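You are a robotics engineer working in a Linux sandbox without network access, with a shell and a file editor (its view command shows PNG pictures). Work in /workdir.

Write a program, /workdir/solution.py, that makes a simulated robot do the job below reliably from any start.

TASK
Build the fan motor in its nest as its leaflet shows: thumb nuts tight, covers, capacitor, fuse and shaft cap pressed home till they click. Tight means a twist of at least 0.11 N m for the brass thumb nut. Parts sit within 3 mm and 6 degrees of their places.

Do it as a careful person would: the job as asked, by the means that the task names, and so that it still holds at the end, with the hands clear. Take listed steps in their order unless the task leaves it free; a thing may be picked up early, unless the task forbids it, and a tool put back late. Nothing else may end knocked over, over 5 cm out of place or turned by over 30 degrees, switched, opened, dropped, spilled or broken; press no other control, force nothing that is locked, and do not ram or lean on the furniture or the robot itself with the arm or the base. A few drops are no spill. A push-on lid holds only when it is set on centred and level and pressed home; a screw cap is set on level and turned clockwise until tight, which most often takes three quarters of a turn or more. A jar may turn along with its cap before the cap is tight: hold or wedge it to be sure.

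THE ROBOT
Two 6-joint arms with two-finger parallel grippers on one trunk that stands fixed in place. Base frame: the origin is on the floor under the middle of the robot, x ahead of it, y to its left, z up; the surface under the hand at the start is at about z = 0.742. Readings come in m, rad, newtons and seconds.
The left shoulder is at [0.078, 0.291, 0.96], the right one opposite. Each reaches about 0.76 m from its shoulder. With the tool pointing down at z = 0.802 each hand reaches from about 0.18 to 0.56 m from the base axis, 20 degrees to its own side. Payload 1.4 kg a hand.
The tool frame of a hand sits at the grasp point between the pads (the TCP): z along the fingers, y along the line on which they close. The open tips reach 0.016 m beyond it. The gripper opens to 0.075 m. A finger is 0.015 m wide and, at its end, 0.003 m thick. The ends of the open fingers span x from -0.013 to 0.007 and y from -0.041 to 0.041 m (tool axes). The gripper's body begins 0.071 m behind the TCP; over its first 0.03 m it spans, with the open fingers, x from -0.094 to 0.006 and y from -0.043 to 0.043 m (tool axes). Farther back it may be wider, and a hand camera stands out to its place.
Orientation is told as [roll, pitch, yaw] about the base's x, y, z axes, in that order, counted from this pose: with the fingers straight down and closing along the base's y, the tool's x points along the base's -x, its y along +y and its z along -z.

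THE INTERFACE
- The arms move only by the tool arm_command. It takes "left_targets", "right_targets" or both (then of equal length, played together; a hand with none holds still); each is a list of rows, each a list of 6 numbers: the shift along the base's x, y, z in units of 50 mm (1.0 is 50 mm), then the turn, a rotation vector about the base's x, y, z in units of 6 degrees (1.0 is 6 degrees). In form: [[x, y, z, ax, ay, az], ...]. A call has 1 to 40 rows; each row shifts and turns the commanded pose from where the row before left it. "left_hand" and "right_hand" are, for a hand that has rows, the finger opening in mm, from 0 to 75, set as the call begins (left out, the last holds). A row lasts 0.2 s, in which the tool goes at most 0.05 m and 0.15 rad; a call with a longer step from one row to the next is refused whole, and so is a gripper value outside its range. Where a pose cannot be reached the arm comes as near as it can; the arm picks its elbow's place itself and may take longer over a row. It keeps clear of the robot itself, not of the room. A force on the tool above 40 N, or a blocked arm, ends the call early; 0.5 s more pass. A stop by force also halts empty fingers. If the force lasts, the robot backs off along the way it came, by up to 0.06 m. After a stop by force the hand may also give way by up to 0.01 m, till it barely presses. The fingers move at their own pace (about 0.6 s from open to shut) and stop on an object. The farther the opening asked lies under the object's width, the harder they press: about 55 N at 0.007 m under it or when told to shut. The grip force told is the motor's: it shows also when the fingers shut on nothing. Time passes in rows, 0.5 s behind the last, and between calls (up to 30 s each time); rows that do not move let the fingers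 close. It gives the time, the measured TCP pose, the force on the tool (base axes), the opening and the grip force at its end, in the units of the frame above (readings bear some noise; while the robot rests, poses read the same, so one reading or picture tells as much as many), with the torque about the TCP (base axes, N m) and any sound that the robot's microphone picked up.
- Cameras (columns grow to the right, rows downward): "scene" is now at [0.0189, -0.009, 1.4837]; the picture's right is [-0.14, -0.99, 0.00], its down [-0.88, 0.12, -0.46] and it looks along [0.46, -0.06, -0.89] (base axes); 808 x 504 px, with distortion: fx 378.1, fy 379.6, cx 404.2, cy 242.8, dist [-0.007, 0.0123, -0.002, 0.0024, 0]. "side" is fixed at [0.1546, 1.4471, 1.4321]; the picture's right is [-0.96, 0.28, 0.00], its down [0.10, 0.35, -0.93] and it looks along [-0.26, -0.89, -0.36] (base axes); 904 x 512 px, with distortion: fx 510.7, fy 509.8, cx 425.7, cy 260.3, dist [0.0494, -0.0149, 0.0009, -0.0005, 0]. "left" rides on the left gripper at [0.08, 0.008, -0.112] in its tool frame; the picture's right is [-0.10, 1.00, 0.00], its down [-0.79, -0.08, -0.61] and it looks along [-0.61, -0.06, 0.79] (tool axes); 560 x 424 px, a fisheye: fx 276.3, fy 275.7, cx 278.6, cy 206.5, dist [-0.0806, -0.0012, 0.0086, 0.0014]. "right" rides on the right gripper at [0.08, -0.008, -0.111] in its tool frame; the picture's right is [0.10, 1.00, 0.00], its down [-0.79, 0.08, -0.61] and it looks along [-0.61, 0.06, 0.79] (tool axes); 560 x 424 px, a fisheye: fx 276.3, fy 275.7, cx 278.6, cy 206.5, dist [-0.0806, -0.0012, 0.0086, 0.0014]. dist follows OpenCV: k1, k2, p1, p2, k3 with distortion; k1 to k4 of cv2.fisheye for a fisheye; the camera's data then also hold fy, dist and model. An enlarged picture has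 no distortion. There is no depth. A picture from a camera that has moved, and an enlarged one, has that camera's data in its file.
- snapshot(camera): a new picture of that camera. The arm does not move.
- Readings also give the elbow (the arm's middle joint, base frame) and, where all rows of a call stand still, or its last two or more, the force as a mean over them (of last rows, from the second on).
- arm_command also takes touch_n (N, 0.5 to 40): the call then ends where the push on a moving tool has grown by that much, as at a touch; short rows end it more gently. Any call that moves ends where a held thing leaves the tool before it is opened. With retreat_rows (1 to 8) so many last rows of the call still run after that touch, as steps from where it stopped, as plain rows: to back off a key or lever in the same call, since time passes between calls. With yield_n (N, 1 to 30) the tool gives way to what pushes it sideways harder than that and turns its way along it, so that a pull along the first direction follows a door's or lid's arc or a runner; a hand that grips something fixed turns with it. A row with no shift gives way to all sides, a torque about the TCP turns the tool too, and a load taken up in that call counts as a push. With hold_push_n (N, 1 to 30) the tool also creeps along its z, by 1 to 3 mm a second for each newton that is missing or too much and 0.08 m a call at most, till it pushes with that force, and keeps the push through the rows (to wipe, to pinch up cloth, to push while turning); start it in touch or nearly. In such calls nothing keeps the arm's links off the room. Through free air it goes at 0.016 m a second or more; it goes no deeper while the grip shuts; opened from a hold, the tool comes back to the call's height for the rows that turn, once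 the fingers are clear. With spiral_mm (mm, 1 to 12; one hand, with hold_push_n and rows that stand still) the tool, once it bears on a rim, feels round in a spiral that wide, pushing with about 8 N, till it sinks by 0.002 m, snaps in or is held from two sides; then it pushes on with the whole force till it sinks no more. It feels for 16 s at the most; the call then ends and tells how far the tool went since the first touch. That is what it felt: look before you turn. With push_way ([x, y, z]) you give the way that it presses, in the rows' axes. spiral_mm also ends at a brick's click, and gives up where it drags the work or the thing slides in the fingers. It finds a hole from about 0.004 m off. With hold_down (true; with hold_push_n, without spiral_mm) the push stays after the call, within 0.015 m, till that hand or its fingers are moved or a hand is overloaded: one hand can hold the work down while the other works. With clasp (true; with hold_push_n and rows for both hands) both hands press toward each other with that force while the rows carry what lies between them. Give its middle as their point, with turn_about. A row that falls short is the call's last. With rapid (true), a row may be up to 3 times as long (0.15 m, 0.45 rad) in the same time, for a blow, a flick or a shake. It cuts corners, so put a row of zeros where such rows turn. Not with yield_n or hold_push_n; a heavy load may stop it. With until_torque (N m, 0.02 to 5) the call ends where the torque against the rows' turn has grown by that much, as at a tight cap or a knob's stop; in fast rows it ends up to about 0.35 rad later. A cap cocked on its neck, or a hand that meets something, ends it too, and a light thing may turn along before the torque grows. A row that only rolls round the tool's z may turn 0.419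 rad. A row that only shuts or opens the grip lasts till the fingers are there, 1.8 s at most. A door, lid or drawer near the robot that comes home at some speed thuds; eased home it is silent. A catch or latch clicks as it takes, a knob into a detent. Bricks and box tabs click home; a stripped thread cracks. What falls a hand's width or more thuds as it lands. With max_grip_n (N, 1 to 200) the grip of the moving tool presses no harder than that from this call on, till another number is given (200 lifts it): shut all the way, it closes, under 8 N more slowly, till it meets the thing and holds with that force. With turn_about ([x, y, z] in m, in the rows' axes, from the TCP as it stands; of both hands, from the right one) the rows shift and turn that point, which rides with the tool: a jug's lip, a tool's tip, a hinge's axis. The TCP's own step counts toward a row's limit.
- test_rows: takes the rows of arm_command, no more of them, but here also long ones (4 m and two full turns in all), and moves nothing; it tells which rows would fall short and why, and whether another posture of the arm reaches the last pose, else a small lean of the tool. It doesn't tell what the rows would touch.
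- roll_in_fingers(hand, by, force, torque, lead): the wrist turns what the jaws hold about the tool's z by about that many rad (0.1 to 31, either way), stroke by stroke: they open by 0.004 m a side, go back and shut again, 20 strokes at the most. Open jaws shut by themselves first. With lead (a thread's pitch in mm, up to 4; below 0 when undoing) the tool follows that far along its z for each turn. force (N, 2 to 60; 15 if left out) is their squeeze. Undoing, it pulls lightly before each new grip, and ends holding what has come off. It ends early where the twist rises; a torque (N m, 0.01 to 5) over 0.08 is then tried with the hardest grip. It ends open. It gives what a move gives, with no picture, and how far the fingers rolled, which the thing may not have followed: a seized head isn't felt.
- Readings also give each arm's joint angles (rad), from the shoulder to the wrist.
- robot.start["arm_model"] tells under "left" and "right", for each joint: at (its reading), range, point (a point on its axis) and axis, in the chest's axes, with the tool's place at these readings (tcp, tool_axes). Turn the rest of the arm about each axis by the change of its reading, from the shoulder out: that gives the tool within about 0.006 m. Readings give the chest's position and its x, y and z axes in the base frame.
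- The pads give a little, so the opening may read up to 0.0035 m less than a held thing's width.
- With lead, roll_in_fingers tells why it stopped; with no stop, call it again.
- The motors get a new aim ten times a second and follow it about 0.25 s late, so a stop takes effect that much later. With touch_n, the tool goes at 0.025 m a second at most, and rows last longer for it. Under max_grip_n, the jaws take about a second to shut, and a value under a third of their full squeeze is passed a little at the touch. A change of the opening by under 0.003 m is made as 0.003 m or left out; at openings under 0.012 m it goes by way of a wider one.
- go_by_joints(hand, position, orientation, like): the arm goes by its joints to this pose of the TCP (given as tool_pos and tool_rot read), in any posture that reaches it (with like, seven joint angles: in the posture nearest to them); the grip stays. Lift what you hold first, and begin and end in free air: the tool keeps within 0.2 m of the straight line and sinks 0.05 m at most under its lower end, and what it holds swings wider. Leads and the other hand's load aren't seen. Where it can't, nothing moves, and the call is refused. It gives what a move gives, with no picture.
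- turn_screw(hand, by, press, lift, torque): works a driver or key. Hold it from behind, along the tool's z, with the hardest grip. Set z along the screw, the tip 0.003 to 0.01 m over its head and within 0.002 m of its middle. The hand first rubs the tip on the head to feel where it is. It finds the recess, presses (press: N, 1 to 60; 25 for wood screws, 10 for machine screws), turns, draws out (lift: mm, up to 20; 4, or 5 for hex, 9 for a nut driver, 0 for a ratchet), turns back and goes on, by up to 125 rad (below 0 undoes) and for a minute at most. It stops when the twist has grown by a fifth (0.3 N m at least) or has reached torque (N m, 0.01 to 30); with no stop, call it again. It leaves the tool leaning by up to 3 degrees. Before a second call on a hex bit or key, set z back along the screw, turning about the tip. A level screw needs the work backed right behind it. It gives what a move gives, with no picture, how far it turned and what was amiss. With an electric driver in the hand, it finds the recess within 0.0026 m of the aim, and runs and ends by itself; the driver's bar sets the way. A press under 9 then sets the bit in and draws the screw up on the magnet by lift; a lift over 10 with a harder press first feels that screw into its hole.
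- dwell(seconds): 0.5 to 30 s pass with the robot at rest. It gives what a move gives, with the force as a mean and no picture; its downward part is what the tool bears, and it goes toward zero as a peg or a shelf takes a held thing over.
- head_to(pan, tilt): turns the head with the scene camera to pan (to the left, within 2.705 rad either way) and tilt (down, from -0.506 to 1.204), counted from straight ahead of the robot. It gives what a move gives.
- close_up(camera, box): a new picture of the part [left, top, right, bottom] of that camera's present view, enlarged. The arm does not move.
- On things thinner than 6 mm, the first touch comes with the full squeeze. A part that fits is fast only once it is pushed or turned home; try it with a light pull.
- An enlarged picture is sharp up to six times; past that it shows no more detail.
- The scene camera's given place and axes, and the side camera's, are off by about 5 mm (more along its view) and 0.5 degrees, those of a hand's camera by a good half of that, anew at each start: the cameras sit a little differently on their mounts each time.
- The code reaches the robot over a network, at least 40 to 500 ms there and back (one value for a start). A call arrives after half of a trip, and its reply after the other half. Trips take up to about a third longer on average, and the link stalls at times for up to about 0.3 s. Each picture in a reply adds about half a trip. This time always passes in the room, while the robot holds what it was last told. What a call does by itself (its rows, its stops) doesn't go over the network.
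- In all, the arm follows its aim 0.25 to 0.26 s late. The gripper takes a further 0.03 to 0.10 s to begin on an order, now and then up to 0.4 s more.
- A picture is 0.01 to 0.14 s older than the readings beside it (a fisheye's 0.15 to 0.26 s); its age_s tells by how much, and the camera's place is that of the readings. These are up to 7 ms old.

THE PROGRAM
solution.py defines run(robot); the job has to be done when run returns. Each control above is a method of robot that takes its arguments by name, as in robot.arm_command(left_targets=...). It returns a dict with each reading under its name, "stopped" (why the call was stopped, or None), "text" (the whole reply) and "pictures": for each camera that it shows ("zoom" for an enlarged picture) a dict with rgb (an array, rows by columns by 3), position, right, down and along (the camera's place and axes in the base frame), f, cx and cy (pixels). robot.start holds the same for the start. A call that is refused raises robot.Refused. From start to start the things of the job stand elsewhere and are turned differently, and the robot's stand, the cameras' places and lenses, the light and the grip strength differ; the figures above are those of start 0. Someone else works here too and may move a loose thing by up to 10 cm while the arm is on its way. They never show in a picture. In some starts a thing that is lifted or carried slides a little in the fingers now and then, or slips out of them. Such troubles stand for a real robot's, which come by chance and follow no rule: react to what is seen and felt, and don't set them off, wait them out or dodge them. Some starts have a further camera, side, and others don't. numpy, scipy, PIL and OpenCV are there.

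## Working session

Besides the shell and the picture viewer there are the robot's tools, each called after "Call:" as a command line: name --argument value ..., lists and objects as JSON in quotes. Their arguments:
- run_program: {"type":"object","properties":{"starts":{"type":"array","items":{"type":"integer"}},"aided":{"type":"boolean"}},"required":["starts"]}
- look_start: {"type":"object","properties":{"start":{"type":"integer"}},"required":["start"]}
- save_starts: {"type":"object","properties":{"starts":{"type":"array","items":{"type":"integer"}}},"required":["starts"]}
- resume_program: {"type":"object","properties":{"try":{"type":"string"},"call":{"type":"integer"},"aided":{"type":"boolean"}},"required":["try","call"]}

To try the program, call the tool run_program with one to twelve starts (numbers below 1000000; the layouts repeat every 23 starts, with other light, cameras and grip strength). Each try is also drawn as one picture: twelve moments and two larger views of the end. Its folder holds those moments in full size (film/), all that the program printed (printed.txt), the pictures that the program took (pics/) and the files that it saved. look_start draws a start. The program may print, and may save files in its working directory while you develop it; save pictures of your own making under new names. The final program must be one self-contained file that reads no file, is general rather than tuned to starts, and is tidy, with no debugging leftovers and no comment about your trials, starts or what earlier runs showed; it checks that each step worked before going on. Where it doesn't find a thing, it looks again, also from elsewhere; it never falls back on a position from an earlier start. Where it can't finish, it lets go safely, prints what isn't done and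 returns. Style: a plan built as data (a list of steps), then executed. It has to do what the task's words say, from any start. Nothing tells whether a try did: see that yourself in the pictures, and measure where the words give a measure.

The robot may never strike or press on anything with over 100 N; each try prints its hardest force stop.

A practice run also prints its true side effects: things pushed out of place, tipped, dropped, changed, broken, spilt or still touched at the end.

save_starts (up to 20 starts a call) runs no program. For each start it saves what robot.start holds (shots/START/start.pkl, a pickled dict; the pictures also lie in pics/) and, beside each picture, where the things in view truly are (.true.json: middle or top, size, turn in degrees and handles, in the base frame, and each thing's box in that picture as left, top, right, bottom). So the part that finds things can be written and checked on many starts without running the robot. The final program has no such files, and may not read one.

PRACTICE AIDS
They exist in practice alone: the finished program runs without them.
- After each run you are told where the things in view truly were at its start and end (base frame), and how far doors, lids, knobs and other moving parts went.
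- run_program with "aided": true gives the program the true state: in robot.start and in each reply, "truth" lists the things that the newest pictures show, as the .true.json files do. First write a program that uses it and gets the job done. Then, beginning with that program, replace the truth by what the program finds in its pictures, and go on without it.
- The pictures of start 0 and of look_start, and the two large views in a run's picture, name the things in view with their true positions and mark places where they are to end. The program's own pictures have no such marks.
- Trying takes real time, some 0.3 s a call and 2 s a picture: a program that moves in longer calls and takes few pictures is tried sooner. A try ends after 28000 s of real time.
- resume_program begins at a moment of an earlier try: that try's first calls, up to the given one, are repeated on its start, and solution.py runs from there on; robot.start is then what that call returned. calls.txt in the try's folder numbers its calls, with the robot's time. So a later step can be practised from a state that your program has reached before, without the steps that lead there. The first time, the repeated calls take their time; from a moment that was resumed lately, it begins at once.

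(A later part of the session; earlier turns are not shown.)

View /workdir/pics/a.png

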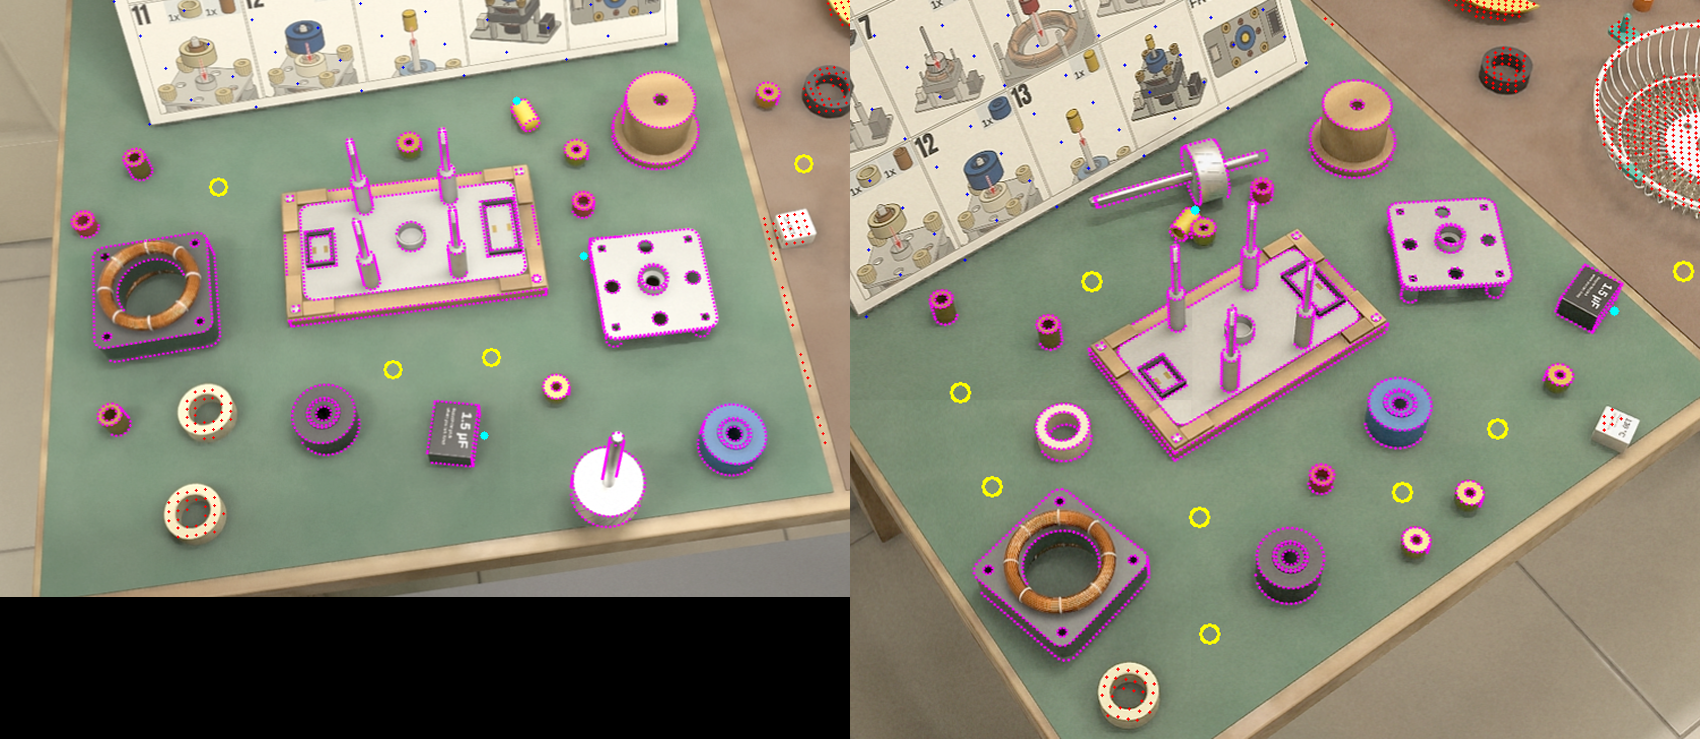

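```bash
cd /workdir && wc -l src/*.py && ls dev runs
```

```text
  100 src/00_head.py
  158 src/10_solids.py
  127 src/20_models.py
  197 src/30_vision.py
  168 src/35_survey.py
   57 src/40_belief.py
   99 src/45_arm.py
  109 src/50_hand.py
  176 src/55_bench.py
  171 src/60_planner.py
 1362 total
dev:
__pycache__
a1.py
a2.py
a3.py
b1.py
build.py
c1.py
c2.py
c3.py
c4.py
calib.py
core.py
e1.py
e2.pkl
e2.py
e3.py
e4.py
e5.py
f1.py
f2.py
g1.py
kin0.py
m1.py
m2.py
m3.py
mock0.py
nest.pkl
ortho.py
p1.py
reach.py
util.py
x0.py
xc.py

runs:
002_start1
003_start1
004_start0
004_start10
004_start2
004_start3
004_start4
004_start5
004_start6
004_start7
004_start8
004_start9
005_start0
006_start0
006_start7
007_start0
007_start7
008_start0
009_start1
009_start11
009_start12
009_start19
```

```bash
cd /workdir && cat src/00_head.py src/10_solids.py src/20_models.py
```

```text
"""Builds the fan motor in its nest, step by step as the leaflet shows.

Every thing is a small set of solids whose edges are fitted to enlarged pictures. The head camera
maps the table, the hand cameras guide each grasp and each fit, and every fit also corrects a model
of the arm's own errors. Parts are set by position, pressed by force, and checked by eye.
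"""
import functools
import itertools
from dataclasses import dataclass

import cv2
import numpy as np
from scipy.spatial import ConvexHull, cKDTree
from scipy.spatial.transform import Rotation

MM = 1e-3
DEG = np.pi / 180
UP = np.array([0.0, 0.0, 1.0])
TABLE_Z = 0.742


class Trouble(Exception):
    """A step did not work out."""


# ---------------------------------------------------------------- poses

def unit(v):
    return v / np.maximum(np.linalg.norm(v, axis=-1, keepdims=True), 1e-12)


def pose(place=(0, 0, 0), turn=None):
    out = np.eye(4)
    out[:3, 3] = place
    if turn is not None:
        out[:3, :3] = turn
    return out


def spin(axis, angle):
    """Rotation matrices about a coordinate axis; the angle may be an array."""
    c, s = np.cos(angle), np.sin(angle)
    i, j = (axis + 1) % 3, (axis + 2) % 3
    out = np.zeros(np.shape(angle) + (3, 3))
    out[..., axis, axis] = 1
    out[..., i, i], out[..., i, j], out[..., j, i], out[..., j, j] = c, -s, s, c
    return out


def turn_of(vector):
    return cv2.Rodrigues(np.asarray(vector, float))[0]


def vector_of(turn):
    return Rotation.from_matrix(turn[..., :3, :3]).as_rotvec()


def inverse(T):
    return np.linalg.inv(T)


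def carry(T, points):
    return points @ T[:3, :3].T + T[:3, 3]


def motion(twist, about):
    """The rigid motion that turns by twist[3:] about a point and shifts it by twist[:3]."""
    turn = turn_of(twist[3:])
    return pose(about - turn @ about + twist[:3], turn)


def twist_of(T, about):
    return np.r_[carry(T, about) - about, vector_of(T)]


def moved(T, shift):
    return pose(shift) @ T


def angle_between(a, b):
    return np.arccos(np.clip(unit(a) @ unit(b), -1, 1))


def turn_onto(a, b):
    """The least rotation that takes direction a to direction b."""
    return turn_of(unit(np.cross(a, b)) * angle_between(a, b))


def heading(direction):
    return np.arctan2(direction[1], direction[0])


def wrap(angle, period=2 * np.pi):
    return (angle + period / 2) % period - period / 2


def spread(shift, turn):
    """A diagonal covariance of a twist from its deviations in mm and degrees."""
    return np.diag(np.r_[np.broadcast_to(shift, 3) * MM, np.broadcast_to(turn, 3) * DEG] ** 2)


# ---------------------------------------------------------------- solids

class Hull:
    """A convex solid round some points (mm). It hides edges and takes up room."""

    def __init__(self, points):
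        self.corners = np.asarray(points, float) * MM
        self.planes = np.unique(ConvexHull(self.corners).equations.round(7), axis=0)
        self.bore = None
        self.bound()

    def bound(self):
        self.middle = (self.corners.min(0) + self.corners.max(0)) / 2
        self.radius = np.linalg.norm(self.corners - self.middle, axis=1).max()

    @staticmethod
    def span(planes, eye, rays):
        """Where each ray from the eye enters and leaves the planes, as fractions of the ray."""
        rate = rays @ planes[:, :3].T
        rate[np.abs(rate) < 1e-12] = 1e-12
        cut = -(planes[:, :3] @ eye + planes[:, 3]) / rate
        return np.where(rate < 0, cut, -9).max(1), np.where(rate > 0, cut, 9).min(1)

    def hides(self, eye, points, slack):
        rays = points - eye
        length = np.linalg.norm(rays, axis=1)
        hidden = np.zeros(len(points), bool)
        near = np.linalg.norm(np.cross(rays, self.middle - eye), axis=1) < self.radius * length
        if near.any():
            enter, leave = self.span(self.planes, eye, rays[near])
            enter, leave = np.maximum(enter, 0), np.minimum(leave, 1)
            inside = np.maximum(leave - enter, 0)
            if self.bore is not None:
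                a, b = self.span(self.bore, eye, rays[near])
                inside -= np.maximum(np.minimum(b, leave) - np.maximum(a, enter), 0)
            hidden[near] = inside * length[near] > slack
        return hidden

    def distance(self, points):
        """A lower bound of the signed distance of points from the solid."""
        out = (points @ self.planes[:, :3].T + self.planes[:, 3]).max(-1)
        if self.bore is not None:
            out = np.maximum(out, -(points @ self.bore[:, :3].T + self.bore[:, 3]).max(-1))
        return out

    def edges(self, eye, step):
        return np.zeros((0, 3)), np.zeros((0, 3))


class Prism(Hull):
    """An upright prism (mm) on a rounded rectangle, or on a circle, with an optional bore.

    `shows` names its usable edges: t(op), b(ottom), s(ides), and T, B for the bore's rims; with o,
    only those on its outline count. `fillet` rounds the outer rims and `mouth` widens the bore's.
    """

    def __init__(self, half, z, corner=None, bore=0.0, at=(0, 0), fillet=0.0, mouth=0.0, shows="tbsTB"):
        self.half, self.hole = np.broadcast_to(half, 2) * MM, np.broadcast_to(bore, 2) * MM
        self.corner = self.half[0] if corner is None else corner * MM
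        self.hole_corner = 0.1 * MM if np.ndim(bore) else bore * MM
        self.z, self.at = np.array(z) * MM, np.array(at) * MM
        self.fillet, self.mouth, self.shows = fillet * MM, mouth * MM, shows
        self.planes = np.r_[self.walls(self.half, self.corner), [[0, 0, 1, -self.z[1]], [0, 0, -1, self.z[0]]]]
        self.bore = self.walls(self.hole, self.hole_corner) if self.hole.any() else None
        ring = self.outline(self.half, self.corner, 4 * MM)[0]
        self.corners = np.r_[ring + UP * self.z[0], ring + UP * self.z[1]]
        self.bound()

    def walls(self, half, corner):
        count = 24 if corner > 2 * MM else 8
        normal = spin(2, np.arange(count) * 2 * np.pi / count)[:, :, 0]
        return np.c_[normal, -normal[:, :2] @ self.at - np.abs(normal[:, :2]) @ (half - corner) - corner]

    def outline(self, half, corner, step):
        """Points round the outline, about `step` apart, and their outward normals."""
        points, normals = [], []
        centres = (half - corner) * np.array([[1, 1], [-1, 1], [-1, -1], [1, -1]])
        arcs = max(1, round(corner * np.pi / 2 / step))
        for k in range(4):
            normal = spin(2, (k + (np.arange(arcs) + 0.5) / arcs) * np.pi / 2)[:, :2, 0]
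            points.append(centres[k] + corner * normal)
            normals.append(normal)
            side = centres[(k + 1) % 4] - centres[k]
            count = round(np.linalg.norm(side) / step)
            normal = np.tile(spin(2, (k + 1) * np.pi / 2)[:2, 0], (count, 1))
            points.append(centres[k] + corner * normal + np.outer(np.arange(count) + 0.5, side) / max(count, 1))
            normals.append(normal)
        points, normals = np.vstack(points) + self.at, np.vstack(normals)
        return np.c_[points, np.zeros(len(points))], np.c_[normals, np.zeros(len(points))]

    def skin(self):
        """Points all over the solid's faces."""
        step = np.clip(self.half.min() / 3, 3 * MM, 7 * MM)
        heights = np.linspace(*self.z, int(np.ptp(self.z) / step) + 2)
        ring = self.outline(self.half, self.corner, step)[0]
        x, y = (np.linspace(-half, half, int(2 * half / step) + 2) for half in self.half)
        face = np.array([(*(self.at + (a, b)), self.z[1]) for a in x for b in y])
        return np.vstack([face[self.distance(face) < 0.1 * MM], *(ring + UP * z for z in heights)])

    def edges(self, eye, step):
        """Points and tangents of the edges that face the eye."""
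        points, tangents = [np.zeros((0, 3))], [np.zeros((0, 3))]
        for letter, z, cap in (("t", self.z[1], 1), ("b", self.z[0], -1)):
            for name, half, corner, side, fillet in (
                    (letter, self.half, self.corner, 1, self.fillet),
                    (letter.upper(), self.hole, self.hole_corner, -1, -self.mouth)):
                if name not in self.shows or corner <= 0:
                    continue
                ring, normal = self.outline(half - fillet, max(corner - fillet, 0), step)
                ring = ring + UP * (z - cap * max(fillet, 0))
                tangent, sight = np.cross(UP, normal), unit(eye - ring)
                cap_seen, side_seen = cap * sight[:, 2] > 0, side * (sight * normal).sum(1) > 0
                if fillet > 0:
                    slope = unit(normal + cap * UP)
                    across = unit(np.cross(tangent, sight))
                    across *= np.sign((across * slope).sum(1))[:, None]
                    ring = ring + fillet * np.where((cap_seen & side_seen)[:, None], slope, across)
                keep = cap_seen ^ side_seen if "o" in self.shows else cap_seen | side_seen
                points.append(ring[keep])
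                tangents.append(tangent[keep])
        if "s" in self.shows:
            low, high = self.z + [self.fillet, -self.fillet]
            count = max(1, int((high - low) / step))
            heights = low + (np.arange(count) + 0.5) / count * (high - low)
            for signs in itertools.product((1, -1), repeat=2):
                centre = self.at + (self.half - self.corner) * signs
                away = eye[:2] - centre
                opening = np.arccos(min(1, self.corner / np.linalg.norm(away)))
                for angle in heading(away) + np.array([opening, -opening]):
                    normal = np.array([np.cos(angle), np.sin(angle)])
                    if (normal * signs >= 0).all():
                        points.append(np.c_[np.tile(centre + self.corner * normal, (count, 1)), heights])
                        tangents.append(np.tile(UP, (count, 1)))
        return np.vstack(points), np.vstack(tangents)


class Wire(Hull):
    """A line of edge (mm) with no body."""

    def __init__(self, points):
        self.corners = np.asarray(points, float) * MM
        self.bound()

    def hides(self, eye, points, slack):
        return np.zeros(len(points), bool)

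    def distance(self, points):
        return np.ones(points.shape[:-1])

    def edges(self, eye, step):
        points, tangents = [], []
        for a, b in zip(self.corners, self.corners[1:]):
            count = max(1, round(np.linalg.norm(b - a) / step))
            points.append(a + np.outer(np.arange(count) + 0.5, b - a) / count)
            tangents.append(np.tile(unit(b - a), (count, 1)))
        return np.vstack(points), np.vstack(tangents)



# ---------------------------------------------------------------- the things of the job

@dataclass(eq=False)
class Kind:
    """A sort of thing. Its z is up when it is built in, from its foot; sizes are in mm."""
    solids: list
    colours: tuple          # dark and bright end of each of its colours, in balanced light
    holds: tuple = ()       # how far down, as heights over its foot, the fingertips may reach; the best first
    jaws: tuple = (0, 0)    # its width there along x and y
    turns: int = 0          # how many turns about z leave it the same; 0 if it is round
    reversible: bool = False
    stands: bool = True     # whether it is likely to be found standing
    lies: bool = False
    marks: tuple = ()       # places, with their normals, that differ in colour and so tell its ends apart
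    squeeze: float = 40.0   # N
    weight: float = 0.0     # N

    def __post_init__(self):
        self.corners = np.vstack([solid.corners for solid in self.solids])
        self.height = self.corners[:, 2].max()
        self.middle = UP * self.height / 2
        self.radius = np.linalg.norm(self.corners - self.middle, axis=1).max()
        self.skin = np.vstack([solid.skin() for solid in self.solids if np.ptp(solid.z) > MM])
        self.bulk = max(self.solids, key=lambda solid: solid.half.prod())

    def resting(self, place, yaw, lying):
        """Its pose on the table with its bulk over a place: standing, or lying with its top toward `yaw`."""
        turn = spin(2, yaw) @ spin(1, np.pi / 2 * lying)
        height = self.bulk.half[0] if lying else self.bulk.middle[2]
        return pose(np.r_[place[:2], TABLE_Z + height] - turn @ self.bulk.middle, turn)


def four(x, y):
    return [(x, y), (-x, y), (-x, -y), (x, -y)]


def label(x, y, z):
    """Marks for the large print near the top of a box's two broad faces."""
    return tuple(((side * x, across, up), (side, 0, 0))
                 for side in (1, -1) for across in np.linspace(-y, y, 15) for up in np.linspace(*z, 5))


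def cover(colour):
    return Kind([Prism(21, (0, 23.6), bore=5, fillet=0.5, shows="tbsT"), Prism(10.7, (23.6, 25), bore=9.1, shows="tT")],
                (colour,), holds=(10, 14, 17), jaws=(42, 42))


POSTS = four(31.5, 31.5)
MAT = (77, 94, 76)
GREEN = ((48, 59, 47), (92, 112, 91))
BROWN = ((66, 48, 40), (128, 94, 78))
WOOD = ((105, 70, 38), (200, 146, 92))
STEEL = ((115, 110, 102), (215, 210, 204))
PAPER = ((160, 152, 132), (240, 232, 210))
BLACK = ((20, 21, 19), (82, 78, 75))

NEST = Kind([Prism((92.5, 52.6), (0, 9.2), 0.3), Prism((80, 40), (9.2, 12.5), 8, shows="t"),
             Prism(10.1, (12.5, 20.6), bore=8.7, shows="tbso"),
             Prism((12.3, 22.3), (12.5, 17.3), 0.3, bore=(9.7, 19.7), at=(66, 0), shows="tbTBo"),
             Prism((10.3, 14.3), (12.5, 17.3), 0.3, bore=(7.7, 11.7), at=(-66, 0), shows="tbTBo"),
             *(Prism(5.87, (12.5, 49.3), at=at) for at in POSTS),
             *(Prism(2.3, (49.3, 100.5), at=at, fillet=1.2, shows="ts") for at in POSTS),
             *(Prism(2.8, (12.1, 14.8), at=at, shows="t") for at in four(86.2, 46.2)),
             *(Prism((16.8, 6.4), (9.2, 12.1), 0.3, at=at, shows="") for at in four(75.7, 46.2)),
             *(Prism((6.2, 10.7), (9.2, 12.1), 0.3, at=at, shows="") for at in four(86.3, 29.1))],
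            (WOOD, STEEL), turns=1)

KINDS = {
    "stator": Kind([Prism(40, (10, 33), 8, bore=23.6, shows="tbsT"),
                    Prism(33.5, (33, 42), bore=25, fillet=4, shows="t"), Prism(33.5, (0, 10), bore=25, shows=""),
                    *(Prism(2.9, (32.9, 33), at=at, shows="t") for at in POSTS)],
                   (((100, 50, 20), (215, 125, 62)), BLACK), holds=(34.5,), jaws=(67, 67), turns=4),
    "shield": Kind([Prism(40, (17.8, 20.6), 8.2, bore=4.8, shows="tb"), Prism(10.1, (20.6, 29), bore=8.7, shows="tbsT"),
                    *(Prism(5.9, (0, 17.8), at=at, shows="bs") for at in POSTS),
                    *(Prism(2.7, (20.5, 20.6), at=at, shows="t") for at in POSTS),
                    *(Prism(5.1, (20.5, 20.6), at=at, shows="t") for at in ((29, 0), (0, 29), (-29, 0), (0, -29)))],
                   (STEEL,), holds=(22.2,), jaws=(20.2, 20.2), turns=4),
    "rotor": Kind([Prism(4, (0, 37), shows="bs"), Prism(22.5, (37, 60), fillet=0.5),
                   Prism(4, (60, 135), fillet=0.5, shows="ts")], (STEEL,), holds=(68, 90, 112), jaws=(8, 8), lies=True),
    "blue cover": cover(((25, 42, 62), (88, 118, 168))),
    "black cover": cover(BLACK),
    "felt ring": Kind([Prism(18, (0, 16), bore=11.2, fillet=0.3)], (((115, 106, 82), (228, 210, 168)),),
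                      holds=(3, 8), jaws=(36, 36), reversible=True, squeeze=10),
    "capacitor": Kind([Prism((9, 19), (0, 30), 0.6, fillet=0.6)], (BLACK,), holds=(12,), jaws=(18, 38), turns=2,
                      stands=False, lies=True, marks=label(9, 11, (19, 25))),
    "fuse": Kind([Prism((7, 11), (0, 24), 0.6, fillet=0.6)], (((125, 120, 108), (240, 232, 218)),),
                 holds=(9,), jaws=(14, 22), turns=2, stands=False, lies=True, marks=label(7, 7, (16.5, 20.5))),
    "shaft cap": Kind([Prism(7.2, (0, 21.5), fillet=0.8)], (((130, 100, 25), (235, 190, 75)),),
                      holds=(6,), jaws=(14.4, 14.4), stands=False, lies=True, squeeze=25,
                      marks=tuple(((x, y, 0), -UP) for x, y in four(1.5, 1.5))),
    "spacer": Kind([Prism(8, (0, 12), bore=4.6, fillet=0.3, shows="tbsT")], (((55, 16, 12), (175, 76, 65)),),
                   holds=(3.5,), jaws=(16, 16), reversible=True),
    "nut": Kind([Prism(9, (0, 14), bore=3.2, fillet=0.3, shows="tsT")], (((52, 43, 12), (235, 200, 95)),),
                holds=(4,), jaws=(18, 18)),
    "bush": Kind([Prism(8, (0, 20), bore=4.5, fillet=0.5, shows="tbsT")], (((42, 27, 8), (215, 158, 90)),),
                 holds=(10.5,), jaws=(16, 16), reversible=True),
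    "stand": Kind([Prism(33.4, (0, 7.8), fillet=0.5), Prism(26.1, (7.8, 44.8), bore=4.8, fillet=0.5, shows="tsT")],
                  (WOOD,)),
}

LEAFLET = Hull([(x, y, z) for x in (-215, 215) for y, z in ((0, 0), (160, 260), (165, 0))])
LEAFLET_FACE = np.array([(x, 0.615 * z, z) for x in np.arange(-0.215, 0.22, 0.012) for z in np.arange(0, 0.265, 0.012)])
SHELF = Hull(list(itertools.product((-110, 168), (-435, 435), (800, 863))))
SHELF_EDGE = np.array([(x, y, z) for y in np.arange(-0.435, 0.44, 0.015) for x, z in (
    *((0.168, z) for z in np.linspace(0.8, 0.863, 5)), *((x, 0.863) for x in np.arange(0.033, 0.16, 0.015)))])

FINGER = [(6.5, 0, 16), (-5.5, 0, 16), (6.5, 3, 16), (-5.5, 3, 16), (-19, 0, 0), (-19, 7, 0), (7, 7, 0), (7, 0, -65),
          (7, 29, -65), (7, 27, -48), (-64, 0, -42), (-64, 26, -42), (-90, 0, -65), (-90, 29, -65)]
FINGERTIPS = np.array([(6.5, 0, 16), (-5.5, 0, 16)]) * MM
PAD = np.array([-1, 0, 10]) * MM
OPEN_FINGERS = [Wire([(x, side * (37.5 + y), z) for x, y, z in line]) for side in (1, -1) for line in (
    [(6.3, 0, 15.6), (-4.5, 0, 15.5), (-12.2, 0, 7.5), (-18.9, 0, -0.6), (-31.8, 0, -20.7), (-45, 0, -40.8)],
    [(7.8, 1.8, 13.6), (7.8, 3, 7.6), (7.9, 4.2, -0.4)])]
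HAND_BODY = [Hull(list(itertools.product(*box))) for box in (
    ((-97, 10), (-52, 52), (-64, -102)), ((-80, -8), (-36, 36), (-100, -270)),
    ((0, 80), (-16, 16), (-114, -134)), ((72, 102), (-23, 23), (-107, -138)))]


@functools.lru_cache(None)
def fingers(opening_mm):
    return [Hull([(x, side * (y + opening_mm / 2), z) for x, y, z in FINGER]) for side in (1, -1)]


def gripper(opening):
    return fingers(round(opening / MM)) + HAND_BODY
```

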